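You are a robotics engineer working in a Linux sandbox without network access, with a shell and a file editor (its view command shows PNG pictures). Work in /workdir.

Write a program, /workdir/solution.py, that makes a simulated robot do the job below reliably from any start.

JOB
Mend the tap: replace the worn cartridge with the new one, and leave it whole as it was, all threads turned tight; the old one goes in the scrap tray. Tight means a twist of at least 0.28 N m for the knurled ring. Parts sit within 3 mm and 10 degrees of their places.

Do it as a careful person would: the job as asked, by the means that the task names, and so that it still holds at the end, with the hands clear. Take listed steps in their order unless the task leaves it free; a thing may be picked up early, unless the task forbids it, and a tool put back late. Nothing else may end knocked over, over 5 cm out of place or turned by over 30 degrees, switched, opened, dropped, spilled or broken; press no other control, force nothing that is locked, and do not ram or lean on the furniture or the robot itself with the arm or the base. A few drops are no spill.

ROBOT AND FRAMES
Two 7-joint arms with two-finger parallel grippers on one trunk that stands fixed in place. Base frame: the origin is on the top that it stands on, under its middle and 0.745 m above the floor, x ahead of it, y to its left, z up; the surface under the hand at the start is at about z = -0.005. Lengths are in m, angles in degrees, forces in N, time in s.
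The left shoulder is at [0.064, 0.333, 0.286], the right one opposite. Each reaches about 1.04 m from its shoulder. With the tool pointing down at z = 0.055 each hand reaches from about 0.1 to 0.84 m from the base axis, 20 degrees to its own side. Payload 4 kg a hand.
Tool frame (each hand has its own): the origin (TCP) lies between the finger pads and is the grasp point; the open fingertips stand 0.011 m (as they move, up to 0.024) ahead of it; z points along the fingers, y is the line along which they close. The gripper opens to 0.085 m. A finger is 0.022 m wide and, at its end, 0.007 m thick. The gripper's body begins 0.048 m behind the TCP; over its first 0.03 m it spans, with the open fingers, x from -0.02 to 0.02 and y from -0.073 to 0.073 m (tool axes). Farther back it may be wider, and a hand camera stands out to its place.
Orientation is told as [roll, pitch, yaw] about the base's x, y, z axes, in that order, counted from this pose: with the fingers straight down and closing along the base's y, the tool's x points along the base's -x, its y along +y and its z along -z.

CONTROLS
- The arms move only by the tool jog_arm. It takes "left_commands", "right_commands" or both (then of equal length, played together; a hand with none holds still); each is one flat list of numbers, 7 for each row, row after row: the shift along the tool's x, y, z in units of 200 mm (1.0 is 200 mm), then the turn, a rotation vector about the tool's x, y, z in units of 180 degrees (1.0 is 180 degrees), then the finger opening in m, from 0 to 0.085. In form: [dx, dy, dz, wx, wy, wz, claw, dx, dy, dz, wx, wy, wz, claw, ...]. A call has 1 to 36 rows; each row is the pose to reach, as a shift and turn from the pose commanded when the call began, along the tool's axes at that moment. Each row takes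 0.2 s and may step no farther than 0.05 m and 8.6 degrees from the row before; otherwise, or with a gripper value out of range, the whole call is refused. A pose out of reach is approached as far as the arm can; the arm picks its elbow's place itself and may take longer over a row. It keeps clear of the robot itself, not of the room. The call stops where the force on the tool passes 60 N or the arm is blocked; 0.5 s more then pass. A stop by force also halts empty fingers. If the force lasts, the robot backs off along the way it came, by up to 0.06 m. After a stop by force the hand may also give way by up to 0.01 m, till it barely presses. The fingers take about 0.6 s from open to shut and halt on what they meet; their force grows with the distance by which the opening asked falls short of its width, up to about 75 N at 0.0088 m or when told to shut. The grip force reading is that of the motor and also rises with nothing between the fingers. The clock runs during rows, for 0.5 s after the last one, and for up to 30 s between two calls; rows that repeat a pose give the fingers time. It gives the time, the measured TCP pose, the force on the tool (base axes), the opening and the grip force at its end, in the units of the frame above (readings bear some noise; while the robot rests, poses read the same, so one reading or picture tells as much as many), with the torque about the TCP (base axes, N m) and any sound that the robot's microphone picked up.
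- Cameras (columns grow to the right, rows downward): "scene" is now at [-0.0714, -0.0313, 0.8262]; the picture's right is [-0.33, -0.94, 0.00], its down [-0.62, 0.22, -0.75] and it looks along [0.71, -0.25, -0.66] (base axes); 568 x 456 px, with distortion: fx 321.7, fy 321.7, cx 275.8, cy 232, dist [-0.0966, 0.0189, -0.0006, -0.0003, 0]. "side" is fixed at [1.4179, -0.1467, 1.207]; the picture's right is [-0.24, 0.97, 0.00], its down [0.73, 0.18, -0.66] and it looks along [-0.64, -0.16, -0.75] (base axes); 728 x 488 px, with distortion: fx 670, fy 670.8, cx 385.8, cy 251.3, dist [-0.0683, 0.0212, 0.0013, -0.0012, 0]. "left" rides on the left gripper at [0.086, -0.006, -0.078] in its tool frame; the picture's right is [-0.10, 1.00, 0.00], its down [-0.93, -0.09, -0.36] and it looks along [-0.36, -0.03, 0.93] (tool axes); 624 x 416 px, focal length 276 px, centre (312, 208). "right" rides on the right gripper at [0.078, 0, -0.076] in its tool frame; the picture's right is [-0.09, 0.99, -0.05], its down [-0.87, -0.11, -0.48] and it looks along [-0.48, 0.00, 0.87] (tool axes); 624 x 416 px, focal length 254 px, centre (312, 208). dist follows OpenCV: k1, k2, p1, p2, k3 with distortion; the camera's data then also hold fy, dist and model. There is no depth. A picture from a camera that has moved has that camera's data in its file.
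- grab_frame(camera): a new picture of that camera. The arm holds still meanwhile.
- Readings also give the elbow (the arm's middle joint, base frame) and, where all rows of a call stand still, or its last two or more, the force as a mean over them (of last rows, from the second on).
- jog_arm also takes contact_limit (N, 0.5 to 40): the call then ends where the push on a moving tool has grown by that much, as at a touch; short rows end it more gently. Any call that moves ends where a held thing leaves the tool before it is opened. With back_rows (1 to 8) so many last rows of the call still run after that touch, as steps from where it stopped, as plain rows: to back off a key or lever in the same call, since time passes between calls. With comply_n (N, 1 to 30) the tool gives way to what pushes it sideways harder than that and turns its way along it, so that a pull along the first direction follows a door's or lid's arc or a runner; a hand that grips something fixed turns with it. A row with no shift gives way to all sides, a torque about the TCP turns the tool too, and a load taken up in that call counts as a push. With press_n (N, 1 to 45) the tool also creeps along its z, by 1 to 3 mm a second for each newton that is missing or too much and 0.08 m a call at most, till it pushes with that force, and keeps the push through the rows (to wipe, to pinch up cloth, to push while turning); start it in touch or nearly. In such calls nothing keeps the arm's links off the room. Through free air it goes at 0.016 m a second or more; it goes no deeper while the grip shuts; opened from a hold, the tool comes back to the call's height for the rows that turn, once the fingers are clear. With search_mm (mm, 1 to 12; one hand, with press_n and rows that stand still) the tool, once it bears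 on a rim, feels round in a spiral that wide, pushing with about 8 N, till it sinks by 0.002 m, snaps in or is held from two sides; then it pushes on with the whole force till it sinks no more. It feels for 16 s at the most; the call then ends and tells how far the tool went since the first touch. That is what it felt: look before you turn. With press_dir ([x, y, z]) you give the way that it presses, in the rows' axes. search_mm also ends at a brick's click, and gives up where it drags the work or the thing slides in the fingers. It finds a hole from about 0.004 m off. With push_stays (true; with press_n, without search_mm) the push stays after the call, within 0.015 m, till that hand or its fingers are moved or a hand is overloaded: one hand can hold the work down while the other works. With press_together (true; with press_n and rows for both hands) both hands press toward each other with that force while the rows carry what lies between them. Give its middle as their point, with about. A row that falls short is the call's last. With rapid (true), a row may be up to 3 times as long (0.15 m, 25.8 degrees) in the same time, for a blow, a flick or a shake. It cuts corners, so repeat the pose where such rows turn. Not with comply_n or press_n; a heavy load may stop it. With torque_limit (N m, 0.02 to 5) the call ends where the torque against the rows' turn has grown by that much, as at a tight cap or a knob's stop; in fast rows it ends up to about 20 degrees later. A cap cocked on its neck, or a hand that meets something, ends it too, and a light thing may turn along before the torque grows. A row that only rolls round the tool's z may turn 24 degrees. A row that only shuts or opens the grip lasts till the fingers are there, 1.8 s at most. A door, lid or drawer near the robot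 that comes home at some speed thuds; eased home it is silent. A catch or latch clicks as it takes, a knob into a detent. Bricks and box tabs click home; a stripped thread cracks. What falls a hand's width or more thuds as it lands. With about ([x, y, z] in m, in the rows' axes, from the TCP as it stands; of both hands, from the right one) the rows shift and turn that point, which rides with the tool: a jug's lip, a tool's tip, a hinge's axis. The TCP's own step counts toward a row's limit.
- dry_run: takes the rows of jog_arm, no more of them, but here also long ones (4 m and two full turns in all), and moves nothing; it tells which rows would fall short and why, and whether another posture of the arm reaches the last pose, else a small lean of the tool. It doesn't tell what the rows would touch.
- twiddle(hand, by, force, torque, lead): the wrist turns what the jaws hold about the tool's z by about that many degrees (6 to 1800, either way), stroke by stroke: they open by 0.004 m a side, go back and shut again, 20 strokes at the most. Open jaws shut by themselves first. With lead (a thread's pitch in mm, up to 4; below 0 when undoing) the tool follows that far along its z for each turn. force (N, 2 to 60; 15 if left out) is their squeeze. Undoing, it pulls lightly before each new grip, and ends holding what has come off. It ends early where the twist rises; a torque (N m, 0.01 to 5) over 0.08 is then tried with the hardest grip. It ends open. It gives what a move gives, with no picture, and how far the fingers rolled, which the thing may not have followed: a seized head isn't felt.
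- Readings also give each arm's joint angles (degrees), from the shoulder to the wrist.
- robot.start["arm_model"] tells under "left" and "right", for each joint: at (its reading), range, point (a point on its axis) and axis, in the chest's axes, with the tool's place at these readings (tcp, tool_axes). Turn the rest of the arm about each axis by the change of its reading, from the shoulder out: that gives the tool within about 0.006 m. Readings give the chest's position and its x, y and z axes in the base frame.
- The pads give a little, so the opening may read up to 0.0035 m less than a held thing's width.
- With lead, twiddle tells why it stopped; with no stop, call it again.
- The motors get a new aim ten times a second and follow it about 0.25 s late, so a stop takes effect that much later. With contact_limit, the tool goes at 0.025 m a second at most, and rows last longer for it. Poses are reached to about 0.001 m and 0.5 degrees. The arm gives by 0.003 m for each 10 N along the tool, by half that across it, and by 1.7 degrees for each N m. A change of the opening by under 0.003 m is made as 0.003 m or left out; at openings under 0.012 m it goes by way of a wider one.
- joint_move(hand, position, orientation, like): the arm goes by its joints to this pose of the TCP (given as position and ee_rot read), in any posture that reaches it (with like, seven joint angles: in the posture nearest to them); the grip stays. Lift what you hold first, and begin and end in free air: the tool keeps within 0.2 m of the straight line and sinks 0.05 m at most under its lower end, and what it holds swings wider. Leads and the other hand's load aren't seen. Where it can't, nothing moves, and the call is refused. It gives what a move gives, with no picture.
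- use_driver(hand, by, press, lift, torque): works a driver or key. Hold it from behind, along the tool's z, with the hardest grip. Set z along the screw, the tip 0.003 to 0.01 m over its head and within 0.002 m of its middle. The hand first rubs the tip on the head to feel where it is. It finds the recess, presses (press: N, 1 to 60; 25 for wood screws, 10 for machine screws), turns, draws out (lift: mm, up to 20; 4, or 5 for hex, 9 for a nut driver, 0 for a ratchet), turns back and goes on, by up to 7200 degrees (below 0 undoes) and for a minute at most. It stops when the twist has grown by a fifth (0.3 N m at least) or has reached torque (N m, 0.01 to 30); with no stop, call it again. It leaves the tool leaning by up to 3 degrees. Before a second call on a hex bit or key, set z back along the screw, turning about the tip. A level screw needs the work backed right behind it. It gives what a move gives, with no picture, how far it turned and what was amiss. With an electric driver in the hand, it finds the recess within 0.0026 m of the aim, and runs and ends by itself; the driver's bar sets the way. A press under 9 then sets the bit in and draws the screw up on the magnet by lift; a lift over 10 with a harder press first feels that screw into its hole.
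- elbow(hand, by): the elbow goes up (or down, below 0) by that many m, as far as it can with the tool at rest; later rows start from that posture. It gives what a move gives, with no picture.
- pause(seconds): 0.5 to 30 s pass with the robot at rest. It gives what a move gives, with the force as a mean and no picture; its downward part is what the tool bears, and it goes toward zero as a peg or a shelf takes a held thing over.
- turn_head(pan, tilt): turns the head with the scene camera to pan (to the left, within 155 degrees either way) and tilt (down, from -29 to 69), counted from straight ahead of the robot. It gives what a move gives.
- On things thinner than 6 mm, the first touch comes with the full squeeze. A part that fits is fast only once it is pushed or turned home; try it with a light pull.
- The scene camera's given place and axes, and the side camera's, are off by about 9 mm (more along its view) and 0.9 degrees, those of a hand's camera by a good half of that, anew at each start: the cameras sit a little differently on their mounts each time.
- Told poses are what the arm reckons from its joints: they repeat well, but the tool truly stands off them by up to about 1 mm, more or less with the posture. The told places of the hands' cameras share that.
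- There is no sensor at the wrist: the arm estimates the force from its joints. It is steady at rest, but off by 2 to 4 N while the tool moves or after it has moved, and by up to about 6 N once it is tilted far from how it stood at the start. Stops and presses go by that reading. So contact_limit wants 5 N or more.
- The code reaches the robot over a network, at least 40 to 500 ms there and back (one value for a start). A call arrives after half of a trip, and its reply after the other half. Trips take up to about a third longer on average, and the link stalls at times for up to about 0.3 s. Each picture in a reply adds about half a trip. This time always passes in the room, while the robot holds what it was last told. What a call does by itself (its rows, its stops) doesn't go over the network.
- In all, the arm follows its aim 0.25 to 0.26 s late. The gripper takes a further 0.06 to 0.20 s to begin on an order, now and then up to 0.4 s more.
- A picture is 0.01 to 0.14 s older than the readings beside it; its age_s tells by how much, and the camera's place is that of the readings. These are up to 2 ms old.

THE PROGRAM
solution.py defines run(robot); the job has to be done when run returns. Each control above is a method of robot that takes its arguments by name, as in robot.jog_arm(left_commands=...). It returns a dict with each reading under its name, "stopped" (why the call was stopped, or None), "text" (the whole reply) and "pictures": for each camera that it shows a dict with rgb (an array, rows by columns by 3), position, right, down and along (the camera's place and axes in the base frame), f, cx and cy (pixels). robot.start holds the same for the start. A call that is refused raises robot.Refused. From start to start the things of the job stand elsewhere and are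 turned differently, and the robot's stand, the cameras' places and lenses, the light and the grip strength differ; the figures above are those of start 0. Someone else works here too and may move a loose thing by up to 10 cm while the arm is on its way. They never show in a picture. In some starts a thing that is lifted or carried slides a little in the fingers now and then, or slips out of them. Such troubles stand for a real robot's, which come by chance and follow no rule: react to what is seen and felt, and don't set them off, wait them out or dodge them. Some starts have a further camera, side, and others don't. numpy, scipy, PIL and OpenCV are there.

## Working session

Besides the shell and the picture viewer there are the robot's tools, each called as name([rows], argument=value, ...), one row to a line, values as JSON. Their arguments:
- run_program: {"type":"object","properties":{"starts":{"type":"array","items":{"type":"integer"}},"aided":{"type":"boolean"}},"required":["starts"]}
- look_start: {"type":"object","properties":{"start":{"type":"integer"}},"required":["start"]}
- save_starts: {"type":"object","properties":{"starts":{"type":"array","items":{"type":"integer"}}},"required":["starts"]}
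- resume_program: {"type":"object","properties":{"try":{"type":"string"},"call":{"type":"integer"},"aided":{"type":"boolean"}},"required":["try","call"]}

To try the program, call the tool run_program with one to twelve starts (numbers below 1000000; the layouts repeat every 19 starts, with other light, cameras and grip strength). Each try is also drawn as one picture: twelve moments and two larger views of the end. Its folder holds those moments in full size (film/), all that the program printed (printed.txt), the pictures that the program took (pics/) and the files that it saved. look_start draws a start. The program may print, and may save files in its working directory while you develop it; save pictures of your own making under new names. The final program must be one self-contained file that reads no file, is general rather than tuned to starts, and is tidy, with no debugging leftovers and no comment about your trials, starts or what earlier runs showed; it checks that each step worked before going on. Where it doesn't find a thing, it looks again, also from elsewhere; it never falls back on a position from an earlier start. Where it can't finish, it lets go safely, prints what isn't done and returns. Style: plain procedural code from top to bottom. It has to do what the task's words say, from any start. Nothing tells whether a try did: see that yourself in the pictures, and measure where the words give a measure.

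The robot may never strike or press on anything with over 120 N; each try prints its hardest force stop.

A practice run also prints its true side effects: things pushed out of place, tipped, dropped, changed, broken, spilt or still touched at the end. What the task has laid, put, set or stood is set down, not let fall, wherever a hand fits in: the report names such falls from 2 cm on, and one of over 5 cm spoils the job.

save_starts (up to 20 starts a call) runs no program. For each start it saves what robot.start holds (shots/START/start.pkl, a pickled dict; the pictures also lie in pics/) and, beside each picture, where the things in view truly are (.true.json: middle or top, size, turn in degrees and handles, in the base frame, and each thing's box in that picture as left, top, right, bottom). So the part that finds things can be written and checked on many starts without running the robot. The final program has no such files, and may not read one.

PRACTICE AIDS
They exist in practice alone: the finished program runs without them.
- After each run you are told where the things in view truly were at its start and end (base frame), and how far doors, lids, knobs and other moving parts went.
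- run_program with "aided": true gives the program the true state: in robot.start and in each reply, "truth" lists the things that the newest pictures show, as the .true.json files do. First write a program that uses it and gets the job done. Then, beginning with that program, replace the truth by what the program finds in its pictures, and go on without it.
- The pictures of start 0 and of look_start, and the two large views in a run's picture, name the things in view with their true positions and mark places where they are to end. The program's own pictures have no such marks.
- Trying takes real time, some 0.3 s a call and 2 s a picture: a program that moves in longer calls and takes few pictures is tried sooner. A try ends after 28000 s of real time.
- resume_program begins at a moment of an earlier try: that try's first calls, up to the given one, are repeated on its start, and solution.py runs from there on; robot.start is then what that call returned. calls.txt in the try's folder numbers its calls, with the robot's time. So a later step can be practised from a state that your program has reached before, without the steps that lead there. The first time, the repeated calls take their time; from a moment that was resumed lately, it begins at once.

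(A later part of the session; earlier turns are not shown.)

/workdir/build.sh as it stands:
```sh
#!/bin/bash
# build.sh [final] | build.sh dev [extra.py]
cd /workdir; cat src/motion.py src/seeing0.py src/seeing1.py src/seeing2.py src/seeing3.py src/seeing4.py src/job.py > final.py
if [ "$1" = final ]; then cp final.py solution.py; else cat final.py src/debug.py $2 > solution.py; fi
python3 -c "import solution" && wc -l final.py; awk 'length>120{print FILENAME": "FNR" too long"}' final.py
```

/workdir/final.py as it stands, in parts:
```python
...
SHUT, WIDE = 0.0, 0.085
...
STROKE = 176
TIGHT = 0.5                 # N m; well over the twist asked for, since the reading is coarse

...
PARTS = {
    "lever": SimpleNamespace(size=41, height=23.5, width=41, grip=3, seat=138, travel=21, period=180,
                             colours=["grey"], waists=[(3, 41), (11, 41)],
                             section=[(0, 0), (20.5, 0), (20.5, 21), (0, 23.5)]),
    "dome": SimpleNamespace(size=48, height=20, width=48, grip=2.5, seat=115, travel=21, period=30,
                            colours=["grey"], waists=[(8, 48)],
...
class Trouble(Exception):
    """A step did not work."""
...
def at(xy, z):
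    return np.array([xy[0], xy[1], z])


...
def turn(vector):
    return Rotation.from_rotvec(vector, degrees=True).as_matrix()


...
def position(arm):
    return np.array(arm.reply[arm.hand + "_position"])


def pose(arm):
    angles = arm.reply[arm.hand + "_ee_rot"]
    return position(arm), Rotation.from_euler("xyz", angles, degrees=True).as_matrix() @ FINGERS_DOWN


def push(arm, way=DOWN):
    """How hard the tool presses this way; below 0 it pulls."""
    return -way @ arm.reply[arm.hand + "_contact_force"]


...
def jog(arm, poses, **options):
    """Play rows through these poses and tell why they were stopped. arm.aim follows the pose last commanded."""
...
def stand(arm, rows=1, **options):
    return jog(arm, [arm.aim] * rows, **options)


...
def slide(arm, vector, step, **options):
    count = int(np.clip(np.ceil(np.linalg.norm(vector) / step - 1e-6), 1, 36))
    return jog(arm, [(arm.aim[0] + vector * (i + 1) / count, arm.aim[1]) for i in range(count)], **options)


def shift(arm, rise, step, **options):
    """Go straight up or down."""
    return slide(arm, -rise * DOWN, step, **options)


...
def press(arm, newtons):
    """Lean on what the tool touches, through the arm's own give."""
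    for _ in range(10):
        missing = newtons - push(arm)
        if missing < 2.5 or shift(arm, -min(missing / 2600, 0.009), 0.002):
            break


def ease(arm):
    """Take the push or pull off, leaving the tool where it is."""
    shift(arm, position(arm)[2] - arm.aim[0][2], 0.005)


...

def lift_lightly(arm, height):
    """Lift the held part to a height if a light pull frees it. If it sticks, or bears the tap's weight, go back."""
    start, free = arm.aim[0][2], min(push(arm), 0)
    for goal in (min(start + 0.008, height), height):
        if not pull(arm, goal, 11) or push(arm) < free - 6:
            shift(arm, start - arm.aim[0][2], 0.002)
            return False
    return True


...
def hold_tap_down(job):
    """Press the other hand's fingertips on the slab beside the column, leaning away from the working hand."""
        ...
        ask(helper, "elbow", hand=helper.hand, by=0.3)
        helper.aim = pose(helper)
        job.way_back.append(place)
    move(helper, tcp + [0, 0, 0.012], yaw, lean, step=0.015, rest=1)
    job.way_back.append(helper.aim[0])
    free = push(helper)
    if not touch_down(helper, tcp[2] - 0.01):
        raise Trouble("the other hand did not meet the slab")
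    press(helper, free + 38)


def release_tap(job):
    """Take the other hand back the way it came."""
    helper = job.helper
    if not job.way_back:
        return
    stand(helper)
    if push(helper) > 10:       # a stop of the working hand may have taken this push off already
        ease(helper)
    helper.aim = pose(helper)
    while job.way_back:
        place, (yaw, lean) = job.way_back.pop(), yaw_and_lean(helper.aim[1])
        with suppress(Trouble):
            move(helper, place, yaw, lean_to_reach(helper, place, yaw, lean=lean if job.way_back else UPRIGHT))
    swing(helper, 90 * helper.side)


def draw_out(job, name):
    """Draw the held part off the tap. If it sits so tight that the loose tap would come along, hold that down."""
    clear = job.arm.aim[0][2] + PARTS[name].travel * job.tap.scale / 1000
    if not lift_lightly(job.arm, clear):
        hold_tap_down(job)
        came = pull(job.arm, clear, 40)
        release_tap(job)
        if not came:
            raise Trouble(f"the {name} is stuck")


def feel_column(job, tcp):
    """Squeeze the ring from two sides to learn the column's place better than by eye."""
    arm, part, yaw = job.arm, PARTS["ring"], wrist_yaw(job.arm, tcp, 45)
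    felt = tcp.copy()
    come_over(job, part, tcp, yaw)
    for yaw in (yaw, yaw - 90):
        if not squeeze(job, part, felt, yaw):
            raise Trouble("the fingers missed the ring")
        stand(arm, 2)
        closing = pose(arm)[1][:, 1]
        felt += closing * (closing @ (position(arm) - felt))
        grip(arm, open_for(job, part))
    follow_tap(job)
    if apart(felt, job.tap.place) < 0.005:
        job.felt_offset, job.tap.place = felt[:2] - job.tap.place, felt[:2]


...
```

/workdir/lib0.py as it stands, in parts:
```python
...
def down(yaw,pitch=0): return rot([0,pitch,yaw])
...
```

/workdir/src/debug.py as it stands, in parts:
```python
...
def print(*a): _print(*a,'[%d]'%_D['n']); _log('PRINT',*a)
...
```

```bash
cd /workdir && python3 - <<'E'
import glob,re,os
# all held pulls in dev logs: readings
n=0
for f in sorted(glob.glob('runs/0[4-6]*/log.txt')):
    L=open(f).read().split('\n')
    rows=[]
    for l in L:
        if re.match(r'\d+ slide<pull<draw_out',l):
            m=re.search(r'(\S+)\] \[[^\]]*\] F \[\S+ \S+ (\S+)\] T \[[^\]]*\] w (\S+) (.{0,30})',l)
            mx=re.search(r'mixe\S*',l)
            rows.append('z%s F%s %s %s'%(m[1],m[2],m[4].split('|')[0].strip()[:18],mx and mx[0][5:]))
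    if rows: print(f.split('/')[1],' ; '.join(rows)); n+=1
print(n,len(glob.glob('runs/0[4-6]*/log.txt')))
E
```

```text
040_start113 z160.4 F2.6 stopped in row 5 ( 429,321,58/148/0 ; z177.5 F-2.9  429,321,58/148/0 ; z136.2 F-0.7 stopped in row 5 ( 429,321,58/148/0 ; z136.2 F-0.7 stopped in row 5 ( 429,321,58/148/0 ; z136.2 F-0.8 stopped in row 5 ( 429,321,58/148/0 ; z155.7 F-2.4 {'heard': 'pop'} 429,322,58/148/0 ; z139.4 F0.3 stopped in row 5 ( 429,322,58/147/0 ; z139.4 F0.4 stopped in row 5 ( 429,322,58/147/0 ; z139.4 F0.5 stopped in row 5 ( 429,322,58/147/0 ; z181.7 F-1.3  429,323,58/147/0 ; z153.5 F-1.6 stopped in row 5 ( 427,318,58/151/0 ; z153.5 F-1.7 stopped in row 5 ( 427,318,58/151/0 ; z153.7 F-1.2 stopped in row 5 ( 427,318,58/151/0 ; z196.6 F-2.3  427,319,58/151/0
040_start125 z189.6 F-0.8  379,-437,59/46/0 ; z164.4 F-0.7 {'heard': 'pop'} 379,-437,59/46/0 ; z156.2 F-2.5 stopped in row 11  379,-437,59/46/0 ; z191.6 F-1.2  379,-437,59/46/0
040_start128 z175.0 F-1.8 {'heard': 'pop'} 527,-117,55/70/0 ; z133.2 F-1.0 stopped in row 6 ( 527,-117,55/70/0 ; z133.2 F-1.0 stopped in row 6 ( 527,-117,55/70/0 ; z133.2 F-0.9 stopped in row 6 ( 527,-117,55/70/0 ; z152.9 F-0.4 {'heard': 'pop'} 527,-117,55/70/0 ; z177.9 F-2.2  527,-117,55/70/0 ; z132.9 F0.7 stopped in row 6 ( 528,-117,55/70/0 ; z132.9 F0.6 stopped in row 5 ( 528,-117,55/70/0 ; z132.9 F0.6 stopped in row 5 ( 528,-117,55/70/0 ; z152.5 F-1.1 {'heard': 'pop'} 528,-117,55/70/0
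040_start133 z165.4 F0.3 stopped in row 7 ( 632,-423,60/46/0 ; z165.4 F0.4 stopped in row 7 ( 632,-423,60/46/0 ; z165.4 F0.5 stopped in row 7 ( 632,-423,60/47/0 ; z186.0 F-1.4 {'the left forearm 631,-423,60/47/0 ; z140.7 F0.2 stopped in row 6 ( 631,-423,60/47/0 ; z140.7 F0.4 stopped in row 6 ( 631,-423,60/47/0 ; z140.7 F0.3 stopped in row 6 ( 631,-423,60/47/0 ; z162.1 F-1.6 {'heard': 'pop' 's 631,-423,60/47/0 ; z144.7 F1.2 stopped in row 6 ( 631,-423,60/46/0 ; z144.7 F0.9 stopped in row 6 ( 631,-423,60/46/0 ; z144.7 F0.9 stopped in row 6 ( 631,-423,60/46/0 ; z188.7 F-0.1 {'stops so far': 2 631,-423,60/46/0 ; z204.7 F-2.3 {'stops so far': 2 631,-423,60/46/0
041_start134 z178.5 F-0.2 {'heard': 'pop'} 625,-354,54/44/0 ; z154.0 F1.7 {'heard': 'pop'} 625,-354,54/44/0 ; z182.2 F0.5  625,-354,54/44/0
041_start135 z180.0 F-3.0 {'heard': 'pop'} 456,-16,59/100/0 ; z137.0 F-1.1 stopped in row 6 ( 455,-16,59/100/0 ; z137.0 F-0.7 stopped in row 5 ( 455,-16,59/100/0 ; z137.0 F-0.4 stopped in row 5 ( 455,-16,59/100/0 ; z156.7 F-4.0 {'heard': 'pop'} 455,-16,59/100/0 ; z139.8 F-0.1 stopped in row 6 ( 455,-16,59/100/0 ; z140.1 F-0.6 stopped in row 6 ( 455,-16,59/100/0 ; z140.1 F-0.6 stopped in row 6 ( 455,-16,59/100/0 ; z182.9 F-1.4  455,-15,59/100/0
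041_start136 z182.8 F-1.9 {'heard': 'pop'} 427,-326,59/41/0 ; z159.1 F0.4 {'heard': 'pop'} 427,-326,59/41/0 ; z185.0 F0.5  427,-326,59/41/0
041_start137 z159.3 F1.8 stopped in row 7 ( 584,-329,57/45/0 ; z159.3 F1.7 stopped in row 6 ( 584,-329,57/45/0 ; z159.3 F1.5 stopped in row 6 ( 584,-329,57/45/0 ; z180.4 F-1.3 {'heard': 'pop'} 585,-329,57/45/0 ; z136.3 F1.8 stopped in row 6 ( 585,-330,57/45/0 ; z136.5 F1.6 stopped in row 5 ( 585,-330,57/45/0 ; z136.5 F1.8 stopped in row 6 ( 585,-330,57/45/0 ; z155.1 F0.3 {'heard': 'pop'} 585,-330,57/45/0 ; z182.5 F-1.3  585,-330,57/45/0
041_start138 z179.3 F-0.2 {'heard': 'pop'} 540,-121,54/78/0 ; z155.0 F-0.3 {'heard': 'pop'} 540,-121,54/78/0 ; z138.1 F0.9 stopped in row 6 ( 540,-120,54/78/0 ; z138.1 F0.8 stopped in row 6 ( 540,-120,54/78/0 ; z138.2 F0.9 stopped in row 5 ( 540,-120,54/78/0 ; z190.8 F0.3  540,-121,54/78/0
041_start139 z170.5 F-1.2 stopped in row 6 ( 439,-381,63/45/0 ; z170.5 F-1.2 stopped in row 5 ( 439,-381,63/45/0 ; z170.5 F-1.1 stopped in row 5 ( 439,-381,63/45/0 ; z192.7 F-2.1 {'heard': 'pop'} 440,-382,63/45/0 ; z145.2 F-1.1 stopped in row 5 ( 440,-382,63/45/0 ; z145.2 F-1.5 stopped in row 5 ( 440,-382,63/45/0 ; z145.2 F-1.6 stopped in row 5 ( 440,-382,63/45/0 ; z167.2 F-1.4 {'heard': 'pop'} 440,-382,63/45/0 ; z149.3 F-0.5 stopped in row 5 ( 440,-382,63/45/0 ; z149.3 F-0.4 stopped in row 5 ( 440,-382,63/45/0 ; z149.3 F-0.5 stopped in row 4 ( 440,-382,63/45/0 ; z196.1 F-0.1  440,-383,63/45/0
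041_start140 z162.9 F-1.5 stopped in row 5 ( 432,263,61/123/0 ; z162.9 F-1.5 stopped in row 5 ( 432,263,61/123/0 ; z162.9 F-1.6 stopped in row 5 ( 432,263,61/123/0 ; z182.8 F-2.8 {'heard': 'pop'} 432,263,61/123/0 ; z159.6 F-0.2 {'heard': 'pop'} 432,263,61/123/0 ; z142.5 F-2.2 stopped in row 5 ( 432,263,61/123/0 ; z142.5 F-2.6 stopped in row 5 ( 432,263,61/123/0 ; z142.6 F-2.6 stopped in row 5 ( 432,263,61/123/0 ; z185.3 F-1.6  432,264,61/123/0
041_start141 z169.0 F2.3 stopped in row 7 ( 479,-86,63/80/0 ; z187.3 F-0.9  479,-86,63/80/0 ; z143.2 F-1.1 stopped in row 6 ( 477,-86,63/80/0 ; z143.8 F-7.4 stopped in row 7 ( 477,-85,63/80/0 ; z164.8 F-12.7  479,-87,85/80/0
041_start142 z163.0 F3.8 stopped in row 5 ( 446,-276,56/41/0 ; z181.4 F-0.8  446,-276,56/41/0 ; z136.7 F0.1 stopped in row 5 ( 446,-276,56/41/0 ; z136.7 F0.1 stopped in row 5 ( 446,-276,56/41/0 ; z136.7 F0.2 stopped in row 5 ( 446,-276,56/41/0 ; z158.0 F-0.1 {'heard': 'pop'} 446,-276,56/41/0 ; z185.8 F-0.5  444,-276,56/41/0
041_start143 z159.4 F-0.9 stopped in row 6 ( 529,-107,56/70/0 ; z159.4 F-0.9 stopped in row 5 ( 529,-107,56/70/0 ; z159.4 F-0.9 stopped in row 5 ( 529,-107,56/70/0 ; z179.7 F-4.2 {'heard': 'pop'} 529,-108,56/70/0 ; z155.6 F-2.0 {'heard': 'pop'} 529,-108,56/70/0 ; z143.1 F-0.3 stopped in row 7 ( 529,-107,56/70/0 ; z143.6 F-3.1 stopped in row 7 ( 529,-107,56/70/0 ; z144.6 F-0.5 stopped in row 6 ( 529,-107,56/70/0 ; z183.0 F-1.8  529,-108,56/70/0
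041_start144 z189.9 F-2.3 {'heard': 'pop'} 379,-437,59/46/0 ; z164.7 F0.0 {'heard': 'pop'} 379,-437,59/46/0 ; z147.2 F0.6 stopped in row 4 ( 379,-437,59/46/0 ; z147.2 F0.6 stopped in row 5 ( 379,-437,59/46/0 ; z147.2 F0.6 stopped in row 5 ( 379,-437,59/46/0 ; z193.6 F-0.6  379,-438,59/46/0
041_start145 z173.5 F1.6 stopped in row 6 ( 577,37,65/94/0 ; z173.5 F1.6 stopped in row 6 ( 577,37,65/94/0 ; z173.5 F1.6 stopped in row 6 ( 578,37,65/94/0 ; z194.9 F-2.5 {'heard': 'pop'} 578,37,65/94/0 ; z148.6 F0.8 stopped in row 6 ( 578,37,65/94/0 ; z151.3 F2.2 stopped in row 7 ( 578,37,65/94/0 ; z166.8 F0.3  578,37,65/94/0 ; z152.5 F0.9 stopped in row 6 ( 578,37,65/94/0 ; z152.5 F1.2 stopped in row 6 ( 578,37,65/94/0 ; z152.6 F1.2 stopped in row 6 ( 578,37,65/94/0 ; z205.5 F0.3  578,37,65/94/0
042_start141 z163.8 F-1.4 {'heard': 'pop'} 477,-85,63/81/0 ; z196.5 F-1.8  475,-85,63/80/0
042_start146 z179.6 F-1.1 {'heard': 'pop'} 477,-272,59/57/0 ; z157.6 F-2.4  477,-272,59/57/0 ; z184.1 F-2.7  478,-273,59/57/0
042_start148 z178.4 F-0.7 {'heard': 'pop'} 486,-264,58/63/0 ; z181.2 F-0.8  485,-267,58/63/0
042_start150 z185.3 F-0.2 {'heard': 'pop'} 582,-106,59/68/0 ; z160.6 F1.1 {'heard': 'pop'} 582,-106,59/68/0
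042_start152 z194.0 F-3.3 {'the left forearm 633,-423,60/46/0
042_start153 z177.3 F-1.0 {'heard': 'pop'} 625,-355,54/44/0 ; z154.2 F-0.2 {'heard': 'pop'} 626,-356,54/44/0 ; z181.6 F-0.6  626,-356,54/44/0
042_start154 z157.4 F-2.3 {'heard': 'pop'} 456,-15,59/101/0 ; z185.6 F-1.7  456,-15,59/100/0
042_start155 z183.4 F0.3 {'heard': 'pop'} 427,-327,59/41/0 ; z158.9 F0.8 {'heard': 'pop'} 427,-327,59/41/0 ; z186.1 F0.9  427,-328,59/41/0
042_start156 z184.3 F-0.9  585,-330,57/44/0
043_start157 z154.8 F-3.1 {'heard': 'pop'} 540,-121,54/78/0 ; z182.6 F-2.8  541,-121,54/78/0
043_start158 z193.1 F-1.1 {'heard': 'pop'} 440,-382,63/45/0 ; z167.6 F0.2 {'heard': 'pop'} 440,-383,63/45/0 ; z200.2 F0.1  440,-383,63/45/0
043_start159 z189.9 F-0.9  433,263,61/123/0
043_start160 z188.6 F-3.1 {'heard': 'pop'} 480,-84,63/81/0 ; z192.1 F-2.7  479,-85,63/81/0
043_start161 z183.4 F-0.6 {'heard': 'pop'} 446,-276,56/41/0 ; z158.1 F-0.7 {'heard': 'pop'} 446,-277,56/41/0 ; z188.8 F-2.9  446,-277,56/41/0
043_start162 z182.7 F-0.7  526,-111,56/69/0
043_start163 z196.7 F-1.2  379,-437,59/46/0
043_start164 z194.4 F-2.1 {'heard': 'pop'} 578,37,65/94/0 ; z168.7 F-0.9 {'heard': 'pop'} 578,37,65/94/0 ; z204.8 F-0.6  579,38,65/94/0
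043_start165 z178.7 F-1.3 {'heard': 'pop'} 477,-272,59/57/0 ; z155.2 F-1.8 {'heard': 'pop'} 478,-272,59/57/0
043_start166 z175.5 F-1.2 {'heard': 'pop'} 526,-117,55/70/0 ; z152.6 F-1.9 {'heard': 'pop'} 526,-118,55/70/0 ; z178.4 F-0.3  526,-118,55/70/0
043_start167 z156.1 F-1.0 {'heard': 'pop'} 486,-263,58/63/0
043_start168 z189.0 F-1.6 {'heard': 'pop'} 469,269,60/117/0 ; z163.7 F-0.7 {'heard': 'pop'} 469,270,60/117/0
044_start149 z164.8 F0.5 {'heard': 'pop'} 469,269,60/117/0
044_start151 z156.6 F-2.1  430,322,58/148/0
044_start163 z196.4 F-1.5  379,-437,59/46/0
044_start165 z179.2 F-2.1 {'heard': 'pop'} 477,-272,59/57/0 ; z156.0 F-1.4 {'heard': 'pop'} 477,-272,59/57/0
044_start167 z155.8 F-0.8 {'heard': 'pop'} 486,-263,58/63/0
045_start149 z163.9 F-0.2 {'heard': 'pop'} 469,269,60/117/0
045_start156 z183.5 F-0.4  584,-331,57/45/0
045_start158 z192.3 F-0.4 {'heard': 'pop'} 440,-382,63/45/0 ; z167.4 F-0.9 {'heard': 'pop'} 439,-382,63/45/0 ; z200.0 F-0.7  439,-383,63/46/0
045_start160 z189.2 F-2.9 {'heard': 'pop'} 480,-84,63/80/0 ; z191.6 F-2.5  479,-85,63/81/0 ; z194.5 F-2.4  478,-85,63/81/0
045_start163 z196.0 F-1.3  379,-437,59/46/0
045_start165 z178.8 F-1.4 {'heard': 'pop'} 477,-272,59/57/0 ; z156.1 F-1.3 {'heard': 'pop'} 478,-272,59/57/0
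045_start167 z156.1 F-0.7 {'heard': 'pop'} 486,-263,58/63/0
047_start170 z179.0 F-0.9 {'heard': 'pop'} 429,323,58/148/0 ; z156.2 F0.3 {'heard': 'pop'} 428,324,58/149/0
047_start181 z182.8 F-2.7  529,-108,56/70/0
047_start182 z190.5 F-3.2 {'heard': 'pop'} 379,-438,59/46/0 ; z164.7 F-2.2 {'heard': 'pop'} 379,-439,59/46/0 ; z199.4 F-1.1  379,-439,59/46/0
047_start183 z194.0 F0.1 {'heard': 'pop'} 578,37,65/94/0 ; z170.2 F-1.0 {'heard': 'pop'} 578,37,65/94/0 ; z204.1 F-0.1  579,37,65/94/0
047_start184 z180.6 F0.4 {'heard': 'pop'} 477,-273,59/57/0 ; z156.9 F1.2 {'heard': 'pop'} 478,-274,59/57/0 ; z186.0 F0.0  479,-274,59/57/0
047_start185 z178.2 F-1.6  527,-119,55/70/0
047_start186 z179.0 F0.1 {'heard': 'pop'} 486,-263,58/63/0 ; z156.2 F0.2 {'heard': 'pop'} 487,-264,58/63/0 ; z182.0 F-1.3  487,-265,58/63/0
047_start187 z188.6 F-2.0 {'heard': 'pop'} 469,270,60/117/0
047_start188 z160.4 F-1.7 {'heard': 'pop'} 582,-106,59/68/0 ; z192.9 F-1.9  582,-106,59/68/0
047_start189 z179.0 F-2.3 {'heard': 'pop'} 429,322,58/148/0 ; z155.7 F-2.0 {'heard': 'pop'} 429,322,58/148/0 ; z181.4 F-1.9  430,324,58/149/0
047_start191 z176.4 F-3.1 {'heard': 'pop'} 625,-355,54/44/0 ; z152.8 F-1.2 {'heard': 'pop'} 626,-356,54/44/0
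049_start174 z182.5 F-0.3 {'heard': 'pop'} 427,-327,59/41/0 ; z189.5 F0.1  427,-327,59/41/0
049_start193 z183.4 F-1.8 {'heard': 'pop'} 427,-327,59/41/0 ; z190.4 F0.2  427,-327,59/40/0
064_start265 z182.6 F-2.1  428,321,58/148/0
064_start272 z192.5 F-1.0 {'heard': 'pop'} 440,-382,63/45/0 ; z167.4 F-0.7 {'heard': 'pop'} 440,-384,63/45/0 ; z198.5 F-0.4  441,-385,63/45/0
067_start265 z182.3 F-0.3  427,321,58/148/0
067_start266 z186.5 F-1.7 {'the left forearm 632,-423,60/46/0 ; z191.8 F-2.4 {'stops so far': 1 633,-424,60/46/0
067_start268 z184.1 F-1.4  453,-16,59/102/0
067_start273 z160.0 F0.4 {'heard': 'pop'} 432,263,61/123/0 ; z187.9 F-1.8  431,263,61/123/0
067_start275 z186.9 F-0.4  446,-277,56/41/0
069_start267 z185.5 F-1.0  626,-355,54/44/0
069_start270 z156.8 F0.3 {'heard': 'pop'} 586,-330,57/44/0 ; z184.5 F1.3  586,-330,57/44/0
069_start272 z192.1 F-1.5 {'heard': 'pop'} 440,-382,63/45/0 ; z166.9 F-0.3 {'heard': 'pop'} 440,-383,63/45/0 ; z200.9 F-0.4  441,-385,63/45/0
069_start274 z189.4 F0.4 {'heard': 'pop'} 480,-84,63/80/0 ; z165.2 F1.1 {'heard': 'pop'} 480,-84,63/80/0 ; z194.9 F2.1  481,-85,63/80/0
069_start277 z164.4 F-0.9 {'heard': 'pop'} 379,-438,59/46/0 ; z194.0 F-0.6  379,-439,59/46/0
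069_start278 z193.3 F-0.9 {'heard': 'pop'} 578,37,65/94/0 ; z169.7 F-1.3  579,37,65/94/0
069_start279 z182.2 F-0.2  478,-272,59/57/0
069_start280 z175.2 F-0.1 {'heard': 'pop'} 526,-117,55/70/0 ; z178.0 F-1.6  525,-118,55/70/0
069_start281 z179.7 F-2.0 {'heard': 'pop'} 486,-263,58/63/0 ; z183.2 F-1.4  487,-263,58/63/0
069_start282 z189.5 F-1.1 {'heard': 'pop'} 469,270,60/117/0 ; z165.0 F0.0 {'heard': 'pop'} 469,271,60/117/0
069_start283 z185.2 F-1.4 {'heard': 'pop'} 582,-106,59/68/0 ; z158.1 F-2.5 {'heard': 'pop'} 582,-106,59/68/0
80 95
```

```bash
cd /workdir && cat > tmp/probe0.py <<'E'

def _mk(robot,hand):
    arm=SimpleNamespace(robot=robot,hand=hand,reply=robot.start,side=1 if hand=='left' else -1,opening=SHUT,held=None); arm.aim=pose(arm); return arm
def _show(tag,r,truth=True,robot=None):
    s=tag+' '
    for h in('right','left'): s+='%s %s %s F%s T%s w%.1f | '%(h[0],[round(1000*x,1) for x in r[h+'_position']],r[h+'_ee_rot'],r[h+'_contact_force'],r[h+'_torque'],1000*r[h+'_gripper_width'])
    s+=' '.join('%s:%s/%.0f/%s'%(t['name'][:4],','.join('%.1f'%(1000*x) for x in t['centre']),t['yaw'],t['tilt']) for t in r.get('truth') or [] if t['name'][:4] in('worn','mixe') and 'centre' in t)
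    print(s,(r.get('stopped') or '')[:70],r.get('heard') or '')
E
cat > tmp/probe1.py <<'E'
def run(robot):
    arm,helper=_mk(robot,'right'),_mk(robot,'left')
    _show('start',robot.start)
    h=arm.aim[0][2]+0.044
    for _ in range(3):
        s=shift(arm,h-arm.aim[0][2],0.00125,contact_limit=40); _show('pull',arm.reply)
        if not s: break
        ease(arm); _show('ease',arm.reply)
    robot.grab_frame(camera='side'); robot.grab_frame(camera='left')
E
cat final.py tmp/probe0.py tmp/probe1.py > solution.py
```

```text
(no output)
```

resume_program(try="070_start286", call=276, aided=true)

```text
start 286: the program ran to its end; ended at 560 s after 5 calls; force stops 0; side effects: mixer is still touched; mixer cartridge worn is still touched; picture: runs/071_start286/film.png
truly, at the start (base frame, m): new cartridge middle [0.773, -0.265, 0.033], turned -171.0 degrees; chrome dome middle [0.601, -0.33, 0.12], turned 44.0 degrees; tap lever middle [0.623, -0.353, 0.146], turned 44.0 degrees; scrap tray top [0.715, -0.166, 0.002], turned -43.0 degrees; tap leaflet middle [0.366, -0.099, 0.13], turned 39.0 degrees; mixer tap middle [0.625, -0.354, 0.054], turned 44.0 degrees
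truly, at the end (base frame, m): new cartridge middle [0.774, -0.266, 0.033], turned -171.0 degrees; knurled ring middle [0.445, -0.418, 0.007], turned -71.0 degrees; chrome dome middle [0.419, -0.509, 0.008], turned 152.0 degrees; tap lever middle [0.542, -0.516, 0.012], turned 44.0 degrees; worn cartridge middle [0.596, -0.338, 0.127], turned 42.0 degrees; scrap tray top [0.715, -0.166, 0.002], turned -43.0 degrees; mixer tap middle [0.612, -0.363, 0.062], turned 37.0 degrees; tap repair board middle [0.62, -0.369, -0.005], turned 56.0 degrees; scrap tray middle [0.715, -0.166, 0.009], turned -43.0 degrees; tap leaflet middle [0.366, -0.099, 0.13], turned 39.0 degrees
start r [605.5, -333.7, 138.4] [-0.7, -0.3, 44.2] F[3.0, -3.6, -0.2] T[0.04, 0.09, -0.18] w23.2 | l [646.1, -283.0, 51.5] [30.1, -38.9, -133.6] F[-10.4, 13.1, 35.5] T[-0.05, 0.54, -0.25] w0.0 | mixe:628.0,-361.0,54.0/42/0  
pull r [599.7, -333.2, 143.7] [0.2, 0.9, 43.9] F[-1.0, 0.3, 1.0] T[0.07, 0.12, -0.04] w23.2 | l [644.4, -286.0, 51.7] [30.5, -39.3, -134.1] F[2.0, 1.6, 0.6] T[0.01, 0.34, -0.27] w0.0 | mixe:620.0,-362.0,54.0/37/0 stopped in row 36 (right hand): the arm was blocked; the commanded pos 
ease r [599.7, -333.2, 143.7] [0.3, 0.9, 43.9] F[-2.8, 1.6, -0.7] T[-0.01, -0.51, -0.06] w23.2 | l [644.2, -287.0, 51.6] [30.5, -39.2, -134.1] F[1.5, 1.8, 0.4] T[-0.11, 0.27, -0.23] w0.0 | mixe:620.0,-362.0,54.0/37/0  
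pull r [596.6, -335.3, 154.5] [1.2, 2.8, 43.7] F[4.7, -2.1, -31.9] T[0.17, 0.06, -0.27] w23.2 | l [643.1, -289.1, 58.7] [30.9, -39.5, -134.5] F[-3.2, 2.9, 8.9] T[-0.1, 0.4, -0.43] w0.0 | mixe:612.0,-363.0,62.0/37/4
```

```bash
cd /workdir && cat > tmp/probe1.py <<'E'
def run(robot):
    arm,helper=_mk(robot,'right'),_mk(robot,'left')
    _show('start',robot.start)
    for _ in range(14):
        s=shift(arm,0.0025,0.00125); r=dict(arm.reply)
        if _ % 2: r['truth']=robot.grab_frame(camera='side')['truth']
        _show('pull',r)
        if s: break
E
cat final.py tmp/probe0.py tmp/probe1.py > solution.py
```

```text
(no output)
```

resume_program(try="070_start286", call=276, aided=true)

```text
start 286: the program ran to its end; ended at 562 s after 21 calls; force stops 0; side effects: mixer is still touched; mixer cartridge worn is still touched; picture: runs/072_start286/film.png
truly, at the start (base frame, m): new cartridge middle [0.773, -0.265, 0.033], turned -171.0 degrees; chrome dome middle [0.601, -0.33, 0.12], turned 44.0 degrees; tap lever middle [0.623, -0.353, 0.146], turned 44.0 degrees; scrap tray top [0.715, -0.166, 0.002], turned -43.0 degrees; tap leaflet middle [0.366, -0.099, 0.13], turned 39.0 degrees; mixer tap middle [0.625, -0.354, 0.054], turned 44.0 degrees
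truly, at the end (base frame, m): new cartridge middle [0.774, -0.266, 0.033], turned -171.0 degrees; knurled ring middle [0.445, -0.418, 0.007], turned -71.0 degrees; chrome dome middle [0.419, -0.509, 0.008], turned 152.0 degrees; tap lever middle [0.542, -0.516, 0.012], turned 44.0 degrees; worn cartridge middle [0.601, -0.336, 0.115], turned 42.0 degrees; scrap tray top [0.716, -0.167, 0.002], turned -43.0 degrees; mixer tap middle [0.622, -0.362, 0.054], turned 38.0 degrees; tap repair board middle [0.62, -0.369, -0.005], turned 56.0 degrees; scrap tray middle [0.716, -0.167, 0.009], turned -43.0 degrees; tap leaflet middle [0.366, -0.099, 0.13], turned 39.0 degrees
5, -334.0, 138.5] [-0.8, -0.2, 44.3] F[9.7, -5.0, -20.1] T[0.05, -0.53, -0.15] w23.2 | l [646.3, -283.8, 51.4] [30.2, -38.9, -133.7] F[-9.6, 12.1, 35.3] T[-0.09, 0.52, -0.26] w0.0 | worn:606.0,-336.0,110.0/43/1 mixe:628.0,-361.0,54.0/42/0  
pull r [604.5, -333.8, 138.8] [-0.7, -0.1, 44.3] F[9.9, -5.0, -22.9] T[0.0, -0.57, -0.12] w23.2 | l [646.3, -284.2, 51.9] [30.3, -39.0, -133.7] F[-9.0, 11.4, 35.3] T[-0.09, 0.57, -0.32] w0.0 | worn:606.0,-336.0,111.0/42/1 mixe:628.0,-362.0,54.0/41/0  
pull r [603.9, -334.2, 139.4] [-0.5, 0.1, 44.2] F[10.0, -4.8, -27.0] T[0.12, -0.42, -0.18] w23.2 | l [646.1, -284.9, 51.7] [30.4, -39.0, -133.8] F[-8.8, 10.4, 34.5] T[-0.18, 0.55, -0.33] w0.0 | worn:605.0,-337.0,111.0/42/0 mixe:626.0,-362.0,54.0/41/0  
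pull r [602.5, -333.9, 140.5] [-0.2, 0.3, 44.4] F[8.4, -4.7, -31.6] T[0.02, -0.28, -0.1] w23.2 | l [645.6, -285.7, 51.7] [30.4, -39.1, -133.9] F[-8.7, 10.2, 34.5] T[-0.22, 0.58, -0.35] w0.0 | worn:603.0,-336.0,112.0/43/0 mixe:624.0,-362.0,54.0/39/0  
pull r [602.4, -333.9, 140.7] [-0.2, 0.3, 44.4] F[9.0, -4.6, -33.6] T[0.01, -0.36, -0.1] w23.2 | l [645.5, -285.8, 51.7] [30.4, -39.1, -133.9] F[-8.6, 10.1, 34.3] T[-0.25, 0.58, -0.36] w0.0 | worn:603.0,-336.0,112.0/43/0 mixe:624.0,-362.0,54.0/39/0  
pull r [602.3, -334.0, 141.0] [-0.2, 0.4, 44.4] F[9.6, -4.3, -33.8] T[0.02, -0.47, -0.1] w23.2 | l [645.5, -285.9, 51.7] [30.4, -39.1, -133.9] F[-8.5, 9.8, 34.1] T[-0.26, 0.58, -0.39] w0.0 | worn:603.0,-336.0,113.0/43/0 mixe:624.0,-362.0,54.0/39/0  
pull r [601.5, -333.7, 142.3] [-0.2, 0.4, 44.4] F[8.8, -4.0, -34.1] T[0.06, -0.55, -0.07] w23.2 | l [645.1, -286.4, 51.6] [30.5, -39.1, -134.0] F[-7.3, 7.9, 33.9] T[-0.27, 0.53, -0.38] w0.0 | worn:602.0,-336.0,114.0/43/0 mixe:623.0,-362.0,54.0/38/0  
pull r [601.4, -333.7, 142.5] [-0.1, 0.5, 44.4] F[9.7, -3.7, -34.4] T[0.1, -0.64, -0.11] w23.2 | l [645.0, -286.4, 51.6] [30.6, -39.1, -134.0] F[-7.4, 8.2, 33.7] T[-0.27, 0.55, -0.38] w0.0 | worn:602.0,-336.0,114.0/43/0 mixe:622.0,-362.0,54.0/38/0  
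pull r [601.1, -333.6, 142.6] [-0.1, 0.5, 44.3] F[10.5, -3.5, -34.7] T[0.13, -0.71, -0.17] w23.2 | l [645.0, -286.5, 51.6] [30.6, -39.1, -134.0] F[-7.5, 8.2, 33.8] T[-0.27, 0.55, -0.4] w0.0 | worn:602.0,-336.0,114.0/43/0 mixe:622.0,-362.0,54.0/38/0  
pull r [600.7, -333.4, 142.9] [-0.1, 0.5, 44.2] F[11.1, -3.3, -35.0] T[0.16, -0.8, -0.2] w23.2 | l [644.8, -286.6, 51.6] [30.6, -39.1, -134.0] F[-7.7, 8.2, 33.9] T[-0.26, 0.54, -0.37] w0.0 | worn:601.0,-336.0,115.0/42/0 mixe:622.0,-362.0,54.0/38/0
```

```bash
cd /workdir && cat > tmp/probe0.py <<'E'

def _mk(robot,hand):
    arm=SimpleNamespace(robot=robot,hand=hand,reply=robot.start,side=1 if hand=='left' else -1,opening=SHUT,held=None); arm.aim=pose(arm); return arm
_f=open('probe.txt','w')
def _show(tag,arm,pic=False):
    r=dict(arm.reply); s=tag+' '
    for h in('right','left'): s+='%s %s F%s '%(h[0],' '.join('%.1f'%(1000*x) for x in r[h+'_position']),' '.join('%.0f'%x for x in r[h+'_contact_force']))+('R%s T%s |'%(r[h+'_ee_rot'],r[h+'_torque']) if h=='right' else '|')
    if pic: s+=' '.join('%s:%s/%.0f/%s'%(t['name'][:4],','.join('%.0f'%(1000*x) for x in t['centre']),t['yaw'],t['tilt']) for t in arm.robot.grab_frame(camera='side')['truth'] if t['name'][:4] in('worn','mixe') and 'centre' in t)
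    print(s,(r.get('stopped') or '')[30:70],r.get('heard') or '',file=_f,flush=True)
E
cat > tmp/probe1.py <<'E'
def run(robot):
    arm,helper=_mk(robot,'right'),_mk(robot,'left')
    _show('start',arm,1)
    for _ in range(4):
        F=np.array(helper.reply['left_contact_force'])
        slide(helper,(F-[0,0,36])/[6000,6000,2600],0.002); _show('null',helper)
    stand(arm)
    for _ in range(2):
        F=np.array(arm.reply['right_contact_force'])
        slide(arm,F*[1,1,0]/6000,0.002); _show('nullw',arm)
    for _ in range(14):
        F=np.array(arm.reply['right_contact_force'])
        s=slide(arm,F*[1,1,0]/8000+[0,0,0.0025],0.00125)
        _show('pull',arm,_%2)
        if s: break
E
cat final.py tmp/probe0.py tmp/probe1.py > solution.py
```

```text
(no output)
```

resume_program(try="070_start286", call=276, aided=true)

```text
start 286: the program ran to its end; ended at 575 s after 29 calls; force stops 0; side effects: mixer is still touched; mixer cartridge worn is still touched; picture: runs/073_start286/film.png
truly, at the start (base frame, m): new cartridge middle [0.773, -0.265, 0.033], turned -171.0 degrees; chrome dome middle [0.601, -0.33, 0.12], turned 44.0 degrees; tap lever middle [0.623, -0.353, 0.146], turned 44.0 degrees; scrap tray top [0.715, -0.166, 0.002], turned -43.0 degrees; tap leaflet middle [0.366, -0.099, 0.13], turned 39.0 degrees; mixer tap middle [0.625, -0.354, 0.054], turned 44.0 degrees
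truly, at the end (base frame, m): new cartridge middle [0.774, -0.266, 0.033], turned -171.0 degrees; knurled ring middle [0.445, -0.419, 0.007], turned -71.0 degrees; chrome dome middle [0.419, -0.509, 0.008], turned 152.0 degrees; tap lever middle [0.543, -0.516, 0.012], turned 44.0 degrees; worn cartridge middle [0.607, -0.338, 0.114], turned 43.0 degrees; scrap tray top [0.716, -0.167, 0.002], turned -43.0 degrees; mixer tap middle [0.629, -0.363, 0.054], turned 41.0 degrees; tap repair board middle [0.62, -0.369, -0.005], turned 56.0 degrees; scrap tray middle [0.716, -0.167, 0.009], turned -43.0 degrees; tap leaflet middle [0.366, -0.099, 0.13], turned 39.0 degrees
```

```bash
cd /workdir && cat $(ls -d runs/* | tail -1)/probe.txt
```

```text
start r 605.5 -333.7 138.4 F3 -4 -0 R[-0.7, -0.3, 44.2] T[0.04, 0.09, -0.18] |l 646.1 -283.0 51.5 F-10 13 36 |worn:606,-336,110/42/1 mixe:628,-361,54/42/0  
null r 605.5 -333.7 138.4 F-1 -1 1 R[-0.8, -0.3, 44.4] T[0.18, 0.19, 0.01] |l 646.1 -282.5 51.7 F2 1 1 | the arm was blocked (hand on something o 
null r 605.5 -333.7 138.4 F-2 -1 -0 R[-0.8, -0.3, 44.3] T[0.06, -0.47, 0.0] |l 646.9 -283.5 51.5 F-4 7 14 |  
null r 605.8 -334.1 138.4 F1 -1 0 R[-0.9, -0.3, 44.2] T[0.21, 0.26, -0.04] |l 647.4 -283.9 51.4 F-6 8 21 |  
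null r 605.8 -334.1 138.5 F1 -3 -0 R[-0.9, -0.4, 44.2] T[0.29, -0.08, 0.02] |l 647.4 -283.8 51.3 F-6 9 27 |  
nullw r 605.8 -334.1 138.5 F1 -3 -0 R[-1.0, -0.4, 44.3] T[0.16, 0.25, -0.01] |l 647.5 -283.8 51.1 F-6 9 26 |  
nullw r 605.8 -334.1 138.5 F-2 -1 1 R[-1.0, -0.3, 44.3] T[-0.11, -0.26, -0.06] |l 647.5 -283.9 51.1 F-6 8 26 |  
pull r 605.9 -334.2 138.5 F1 0 -7 R[-0.9, -0.3, 44.3] T[0.12, -0.48, -0.06] |l 647.5 -283.9 51.1 F-6 9 26 |  
pull r 605.8 -334.3 138.6 F2 -0 -10 R[-0.9, -0.4, 44.3] T[0.26, 0.15, 0.02] |l 647.6 -284.0 51.1 F-6 8 26 |worn:607,-337,110/43/1 mixe:629,-361,54/42/0  
pull r 605.8 -334.4 138.7 F3 -0 -17 R[-0.9, -0.4, 44.3] T[0.11, -0.47, -0.05] |l 647.7 -284.1 51.1 F-6 8 26 |  
pull r 605.9 -334.5 138.7 F5 -0 -20 R[-0.8, -0.4, 44.3] T[0.09, -0.47, -0.04] |l 647.7 -284.2 51.1 F-6 8 26 |worn:607,-337,110/43/1 mixe:629,-362,54/42/0  
pull r 606.0 -334.7 138.8 F4 -0 -24 R[-0.8, -0.3, 44.2] T[0.17, -0.41, -0.05] |l 647.8 -284.6 51.2 F-5 7 26 |  
pull r 606.0 -335.1 138.7 F6 -0 -28 R[-0.7, -0.3, 44.2] T[0.17, -0.43, -0.05] |l 647.8 -284.9 51.2 F-4 6 26 |worn:607,-337,110/42/1 mixe:629,-362,54/41/0  
pull r 606.0 -335.1 139.2 F6 -2 -30 R[-0.6, 0.0, 44.3] T[0.26, -0.23, -0.05] |l 647.8 -285.0 51.2 F-4 6 26 |  
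pull r 606.1 -335.2 139.9 F4 -1 -31 R[-0.4, 0.2, 44.3] T[0.13, -0.26, -0.02] |l 647.8 -285.0 51.2 F-4 6 26 |worn:607,-337,112/43/0 mixe:629,-362,54/41/0  
pull r 606.1 -335.1 140.8 F5 -2 -31 R[-0.3, 0.3, 44.3] T[0.19, -0.22, -0.06] |l 647.8 -285.1 51.2 F-4 6 26 |  
pull r 606.2 -335.2 141.3 F4 -2 -31 R[-0.2, 0.4, 44.3] T[0.31, -0.29, -0.09] |l 647.8 -285.1 51.2 F-4 6 26 |worn:607,-338,113/43/0 mixe:629,-362,54/41/0  
pull r 606.5 -335.2 142.1 F3 -2 -30 R[-0.1, 0.6, 44.3] T[0.31, -0.35, -0.07] |l 647.9 -285.2 51.4 F-4 6 26 |  
pull r 606.6 -335.3 142.1 F4 -2 -30 R[-0.1, 0.7, 44.3] T[0.32, -0.44, -0.09] |l 647.9 -285.3 51.4 F-4 5 26 |worn:607,-338,114/43/1 mixe:629,-362,54/41/0  
pull r 606.6 -335.4 142.5 F5 -1 -31 R[0.0, 0.8, 44.3] T[0.32, -0.45, -0.12] |l 647.9 -285.4 51.4 F-4 5 25 |  
pull r 607.0 -335.5 142.7 F4 -1 -30 R[0.2, 1.0, 44.4] T[0.34, -0.43, -0.11] |l 647.9 -285.6 51.4 F-4 5 25 |worn:607,-338,114/43/1 mixe:629,-363,54/41/0  
```

```bash
cd /workdir && cat > tmp/probe1.py <<'E'
def run(robot):
    arm,helper=_mk(robot,'right'),_mk(robot,'left')
    _show('start',arm,1)
    for _ in range(16):
        place=at(position(arm),position(arm)[2]+0.012)
        frame=arm.aim[1]
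        s=slide(arm,place-arm.aim[0],0.00125)
        if _<4: s=s or stand(arm,24); tag='still'
        elif _<8: s=s or jog(arm,[(place,frame@turn([0,0,a])) for a in (2,4,4,2,0,-2,-4,-4,-2,0,0,0)*2]); tag='roll'
        elif _<12: s=s or jog(arm,[(place,frame@turn([a,0,0])) for a in (1,2,2,1,0,-1,-2,-2,-1,0,0,0)*2]); tag='tiltx'
        else: s=s or jog(arm,[(place,frame@turn([0,a,0])) for a in (1,2,2,1,0,-1,-2,-2,-1,0,0,0)*2]); tag='tilty'
        _show(tag,arm,1)
        if s or position(arm)[2]>0.18: break
E
cat final.py tmp/probe0.py tmp/probe1.py > solution.py
```

```text
(no output)
```

resume_program(try="070_start286", call=276, aided=true)

```text
start 286: the program ran to its end; ended at 659 s after 49 calls; force stops 0; side effects: mixer is still touched; mixer cartridge worn is still touched; picture: runs/074_start286/film.png
truly, at the start (base frame, m): new cartridge middle [0.773, -0.265, 0.033], turned -171.0 degrees; chrome dome middle [0.601, -0.33, 0.12], turned 44.0 degrees; tap lever middle [0.623, -0.353, 0.146], turned 44.0 degrees; scrap tray top [0.715, -0.166, 0.002], turned -43.0 degrees; tap leaflet middle [0.366, -0.099, 0.13], turned 39.0 degrees; mixer tap middle [0.625, -0.354, 0.054], turned 44.0 degrees
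truly, at the end (base frame, m): new cartridge middle [0.774, -0.266, 0.033], turned -171.0 degrees; knurled ring middle [0.445, -0.419, 0.007], turned -71.0 degrees; chrome dome middle [0.419, -0.509, 0.008], turned 152.0 degrees; tap lever middle [0.542, -0.516, 0.012], turned 44.0 degrees; worn cartridge middle [0.597, -0.335, 0.152], turned 43.0 degrees; scrap tray top [0.715, -0.167, 0.002], turned -43.0 degrees; mixer tap middle [0.619, -0.363, 0.054], turned 36.0 degrees; tap repair board middle [0.62, -0.369, -0.005], turned 56.0 degrees; scrap tray middle [0.715, -0.167, 0.009], turned -43.0 degrees; tap leaflet middle [0.366, -0.099, 0.13], turned 39.0 degrees
```

```bash
cd /workdir && cat $(ls -d runs/* | tail -1)/probe.txt
```

```text
start r 605.5 -333.7 138.4 F3 -4 -0 R[-0.7, -0.3, 44.2] T[0.04, 0.09, -0.18] |l 646.1 -283.0 51.5 F-10 13 36 |worn:606,-336,110/42/1 mixe:628,-361,54/42/0  
still r 605.4 -334.1 138.5 F10 -5 -20 R[-0.8, -0.1, 44.3] T[0.04, -0.49, -0.14] |l 646.4 -283.9 51.7 F-9 12 35 |worn:606,-336,110/43/1 mixe:628,-361,54/42/0  
still r 605.1 -334.4 138.6 F10 -5 -20 R[-0.8, -0.1, 44.4] T[0.03, -0.49, -0.12] |l 646.5 -284.3 51.7 F-9 11 35 |worn:606,-337,110/43/1 mixe:628,-361,54/42/0  
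still r 604.9 -334.7 138.7 F10 -4 -21 R[-0.7, -0.1, 44.4] T[0.03, -0.6, -0.13] |l 646.5 -284.7 51.5 F-8 9 34 |worn:606,-337,110/43/1 mixe:628,-362,54/41/0  
still r 604.7 -334.8 138.8 F10 -4 -20 R[-0.6, 0.0, 44.4] T[-0.09, -0.52, -0.14] |l 646.4 -284.9 51.5 F-7 9 34 |worn:606,-337,110/43/1 mixe:628,-362,54/41/0  
roll r 602.5 -334.7 141.7 F5 -4 -16 R[-0.2, 0.2, 45.3] T[-0.28, -0.09, 0.3] |l 646.3 -286.7 51.6 F-5 6 33 |worn:603,-337,113/43/0 mixe:624,-362,54/38/0  
roll r 601.0 -334.8 144.2 F7 -5 -17 R[-0.2, 0.2, 45.2] T[0.11, -0.09, 0.33] |l 645.9 -287.1 51.5 F-6 5 33 |worn:602,-337,116/43/0 mixe:622,-363,54/37/0  
roll r 600.1 -334.7 146.4 F9 -5 -19 R[-0.3, 0.1, 45.2] T[0.03, 0.03, 0.2] |l 645.5 -287.5 51.5 F-6 6 33 |worn:601,-337,118/43/0 mixe:621,-363,54/37/0  
roll r 599.1 -334.6 148.2 F7 -4 -18 R[-0.4, 0.1, 45.1] T[-0.09, -0.06, 0.31] |l 645.4 -288.0 51.4 F-6 6 32 |worn:600,-337,120/43/0 mixe:620,-363,54/37/0  
tiltx r 598.7 -334.4 150.9 F8 -4 -16 R[0.0, -0.1, 44.4] T[0.03, -0.03, -0.03] |l 645.1 -288.1 51.4 F-7 6 33 |worn:599,-337,122/43/0 mixe:619,-363,54/37/0  
tiltx r 598.2 -334.5 153.2 F7 -3 -18 R[-0.1, -0.1, 44.4] T[0.14, -0.26, -0.27] |l 645.1 -288.1 51.4 F-7 6 33 |worn:599,-337,125/43/0 mixe:619,-363,54/37/0  
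tiltx r 598.2 -334.2 156.3 F9 -3 -18 R[-0.4, 0.1, 44.4] T[0.04, -0.03, -0.16] |l 645.1 -288.1 51.4 F-7 6 32 |worn:599,-336,128/43/0 mixe:619,-363,54/37/0  
tiltx r 597.7 -334.4 159.2 F10 -4 -17 R[-0.4, -0.2, 44.3] T[0.02, -0.16, -0.18] |l 645.1 -288.1 51.4 F-7 6 33 |worn:599,-336,131/42/1 mixe:619,-363,54/37/0  
tilty r 597.7 -334.1 161.2 F8 -3 -17 R[-0.7, -0.2, 44.3] T[0.08, -0.18, -0.15] |l 645.0 -288.2 51.4 F-7 6 33 |worn:599,-336,133/42/1 mixe:619,-363,54/36/0  
tilty r 597.2 -334.0 163.7 F9 -4 -19 R[-0.9, -0.3, 44.1] T[-0.08, -0.44, -0.17] |l 645.0 -288.2 51.4 F-7 6 33 |worn:598,-336,135/42/1 mixe:619,-363,54/36/0  
tilty r 596.8 -334.0 167.6 F7 -4 -15 R[-0.9, -0.3, 44.3] T[0.0, -0.45, -0.26] |l 645.1 -288.2 51.4 F-7 6 33 |worn:598,-336,139/42/1 mixe:619,-363,54/36/0  
tilty r 595.7 -332.4 180.0 F-0 -1 -1 R[-0.4, 0.0, 44.7] T[0.11, -0.04, 0.05] |l 645.2 -288.3 51.4 F-6 5 32 |worn:597,-335,152/43/1 mixe:619,-363,54/36/0  
```

```bash
cd /workdir && python3 - <<'E'
p='src/motion.py'; s=open(p).read()
old='''def lift_lightly(arm, height):'''
new='''def rock_out(arm, height):
    """Lift the held part to a height, rocking it where it sticks, and tell whether the hand then bears it alone."""
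    frames = [arm.aim[1] @ turn([2 * np.sin(phase), 0, 0]) for phase in np.radians(range(30, 721, 30))]
    for _ in range(30):
        if position(arm)[2] > height - 0.003:
            return push(arm) > -8
        place = at(position(arm), min(position(arm)[2] + 0.013, height))
        if slide(arm, place - arm.aim[0], 0.00125):
            return False
        if position(arm)[2] < place[2] - 0.004 and jog(arm, [(place, frame) for frame in frames]):
            return False
    return False


def lift_lightly(arm, height):'''
assert s.count(old)==1; s=s.replace(old,new); open(p,'w').write(s)
p='src/job.py'; s=open(p).read()
old=s[s.index('def release_tap(job):'):s.index('    while job.way_back:')]
new='''def relax(helper):
    """Take the other hand's push off the slab, unless a stop of the working hand has done so."""
    stand(helper)
    if push(helper) > 10:
        ease(helper)
    helper.aim = pose(helper)


def release_tap(job):
    """Take the other hand back the way it came."""
    helper = job.helper
    if not job.way_back:
        return
    relax(helper)
'''
s=s.replace(old,new)
old=s[s.index('def draw_out(job, name):'):s.index('def feel_column')]
new='''def draw_out(job, name):
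    """Draw the held part off the tap. If it sits so tight that the loose tap would come along, hold that down."""
    arm, helper = job.arm, job.helper
    clear = arm.aim[0][2] + PARTS[name].travel * job.tap.scale / 1000
    if lift_lightly(arm, clear):
        return
    hold_tap_down(job)
    if shift(arm, min(clear - arm.aim[0][2], 0.023), 0.00125, contact_limit=40):
        ease(arm)
        relax(helper)
        press(helper, push(helper) + HOLD_DOWN)
    if not rock_out(arm, clear):
        press(arm, 5)
        raise Trouble(f"the {name} is stuck")
    release_tap(job)


'''
s=s.replace(old,new)
assert s.count('press(helper, free + 38)')==1
s=s.replace('press(helper, free + 38)','press(helper, free + HOLD_DOWN)')
open(p,'w').write(s)
p='src/motion.py'; s=open(p).read()
s=s.replace('''TIGHT = 0.5 ''','''HOLD_DOWN = 38              # N with which the other hand keeps the loose tap on the mat
TIGHT = 0.5 ''')
open(p,'w').write(s)
E
grep -n "pull(" src/*.py; ./build.sh dev
cat > tmp/probe1.py <<'E'
_jog=jog
def jog(arm,*a,**k):
    r=_jog(arm,*a,**k); _show('%s %d'%(arm.hand[0],len(a[0])),arm,len(a[0])==24); return r
def run(robot):
    arm,helper=_mk(robot,'right'),_mk(robot,'left')
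    _show('start',arm,1); clear=arm.aim[0][2]+0.044
    if shift(arm, min(clear - arm.aim[0][2], 0.023), 0.00125, contact_limit=40):
        ease(arm)
        relax(helper)
        press(helper, push(helper) + HOLD_DOWN)
    print(rock_out(arm,clear)); _show('end',arm,1)
E
cat final.py tmp/probe0.py tmp/probe1.py > solution.py
```

```text
src/motion.py:459:def pull(arm, height, newtons):
src/motion.py:486:        if not pull(arm, goal, 11) or push(arm) < free - 6:
2016 final.py
```

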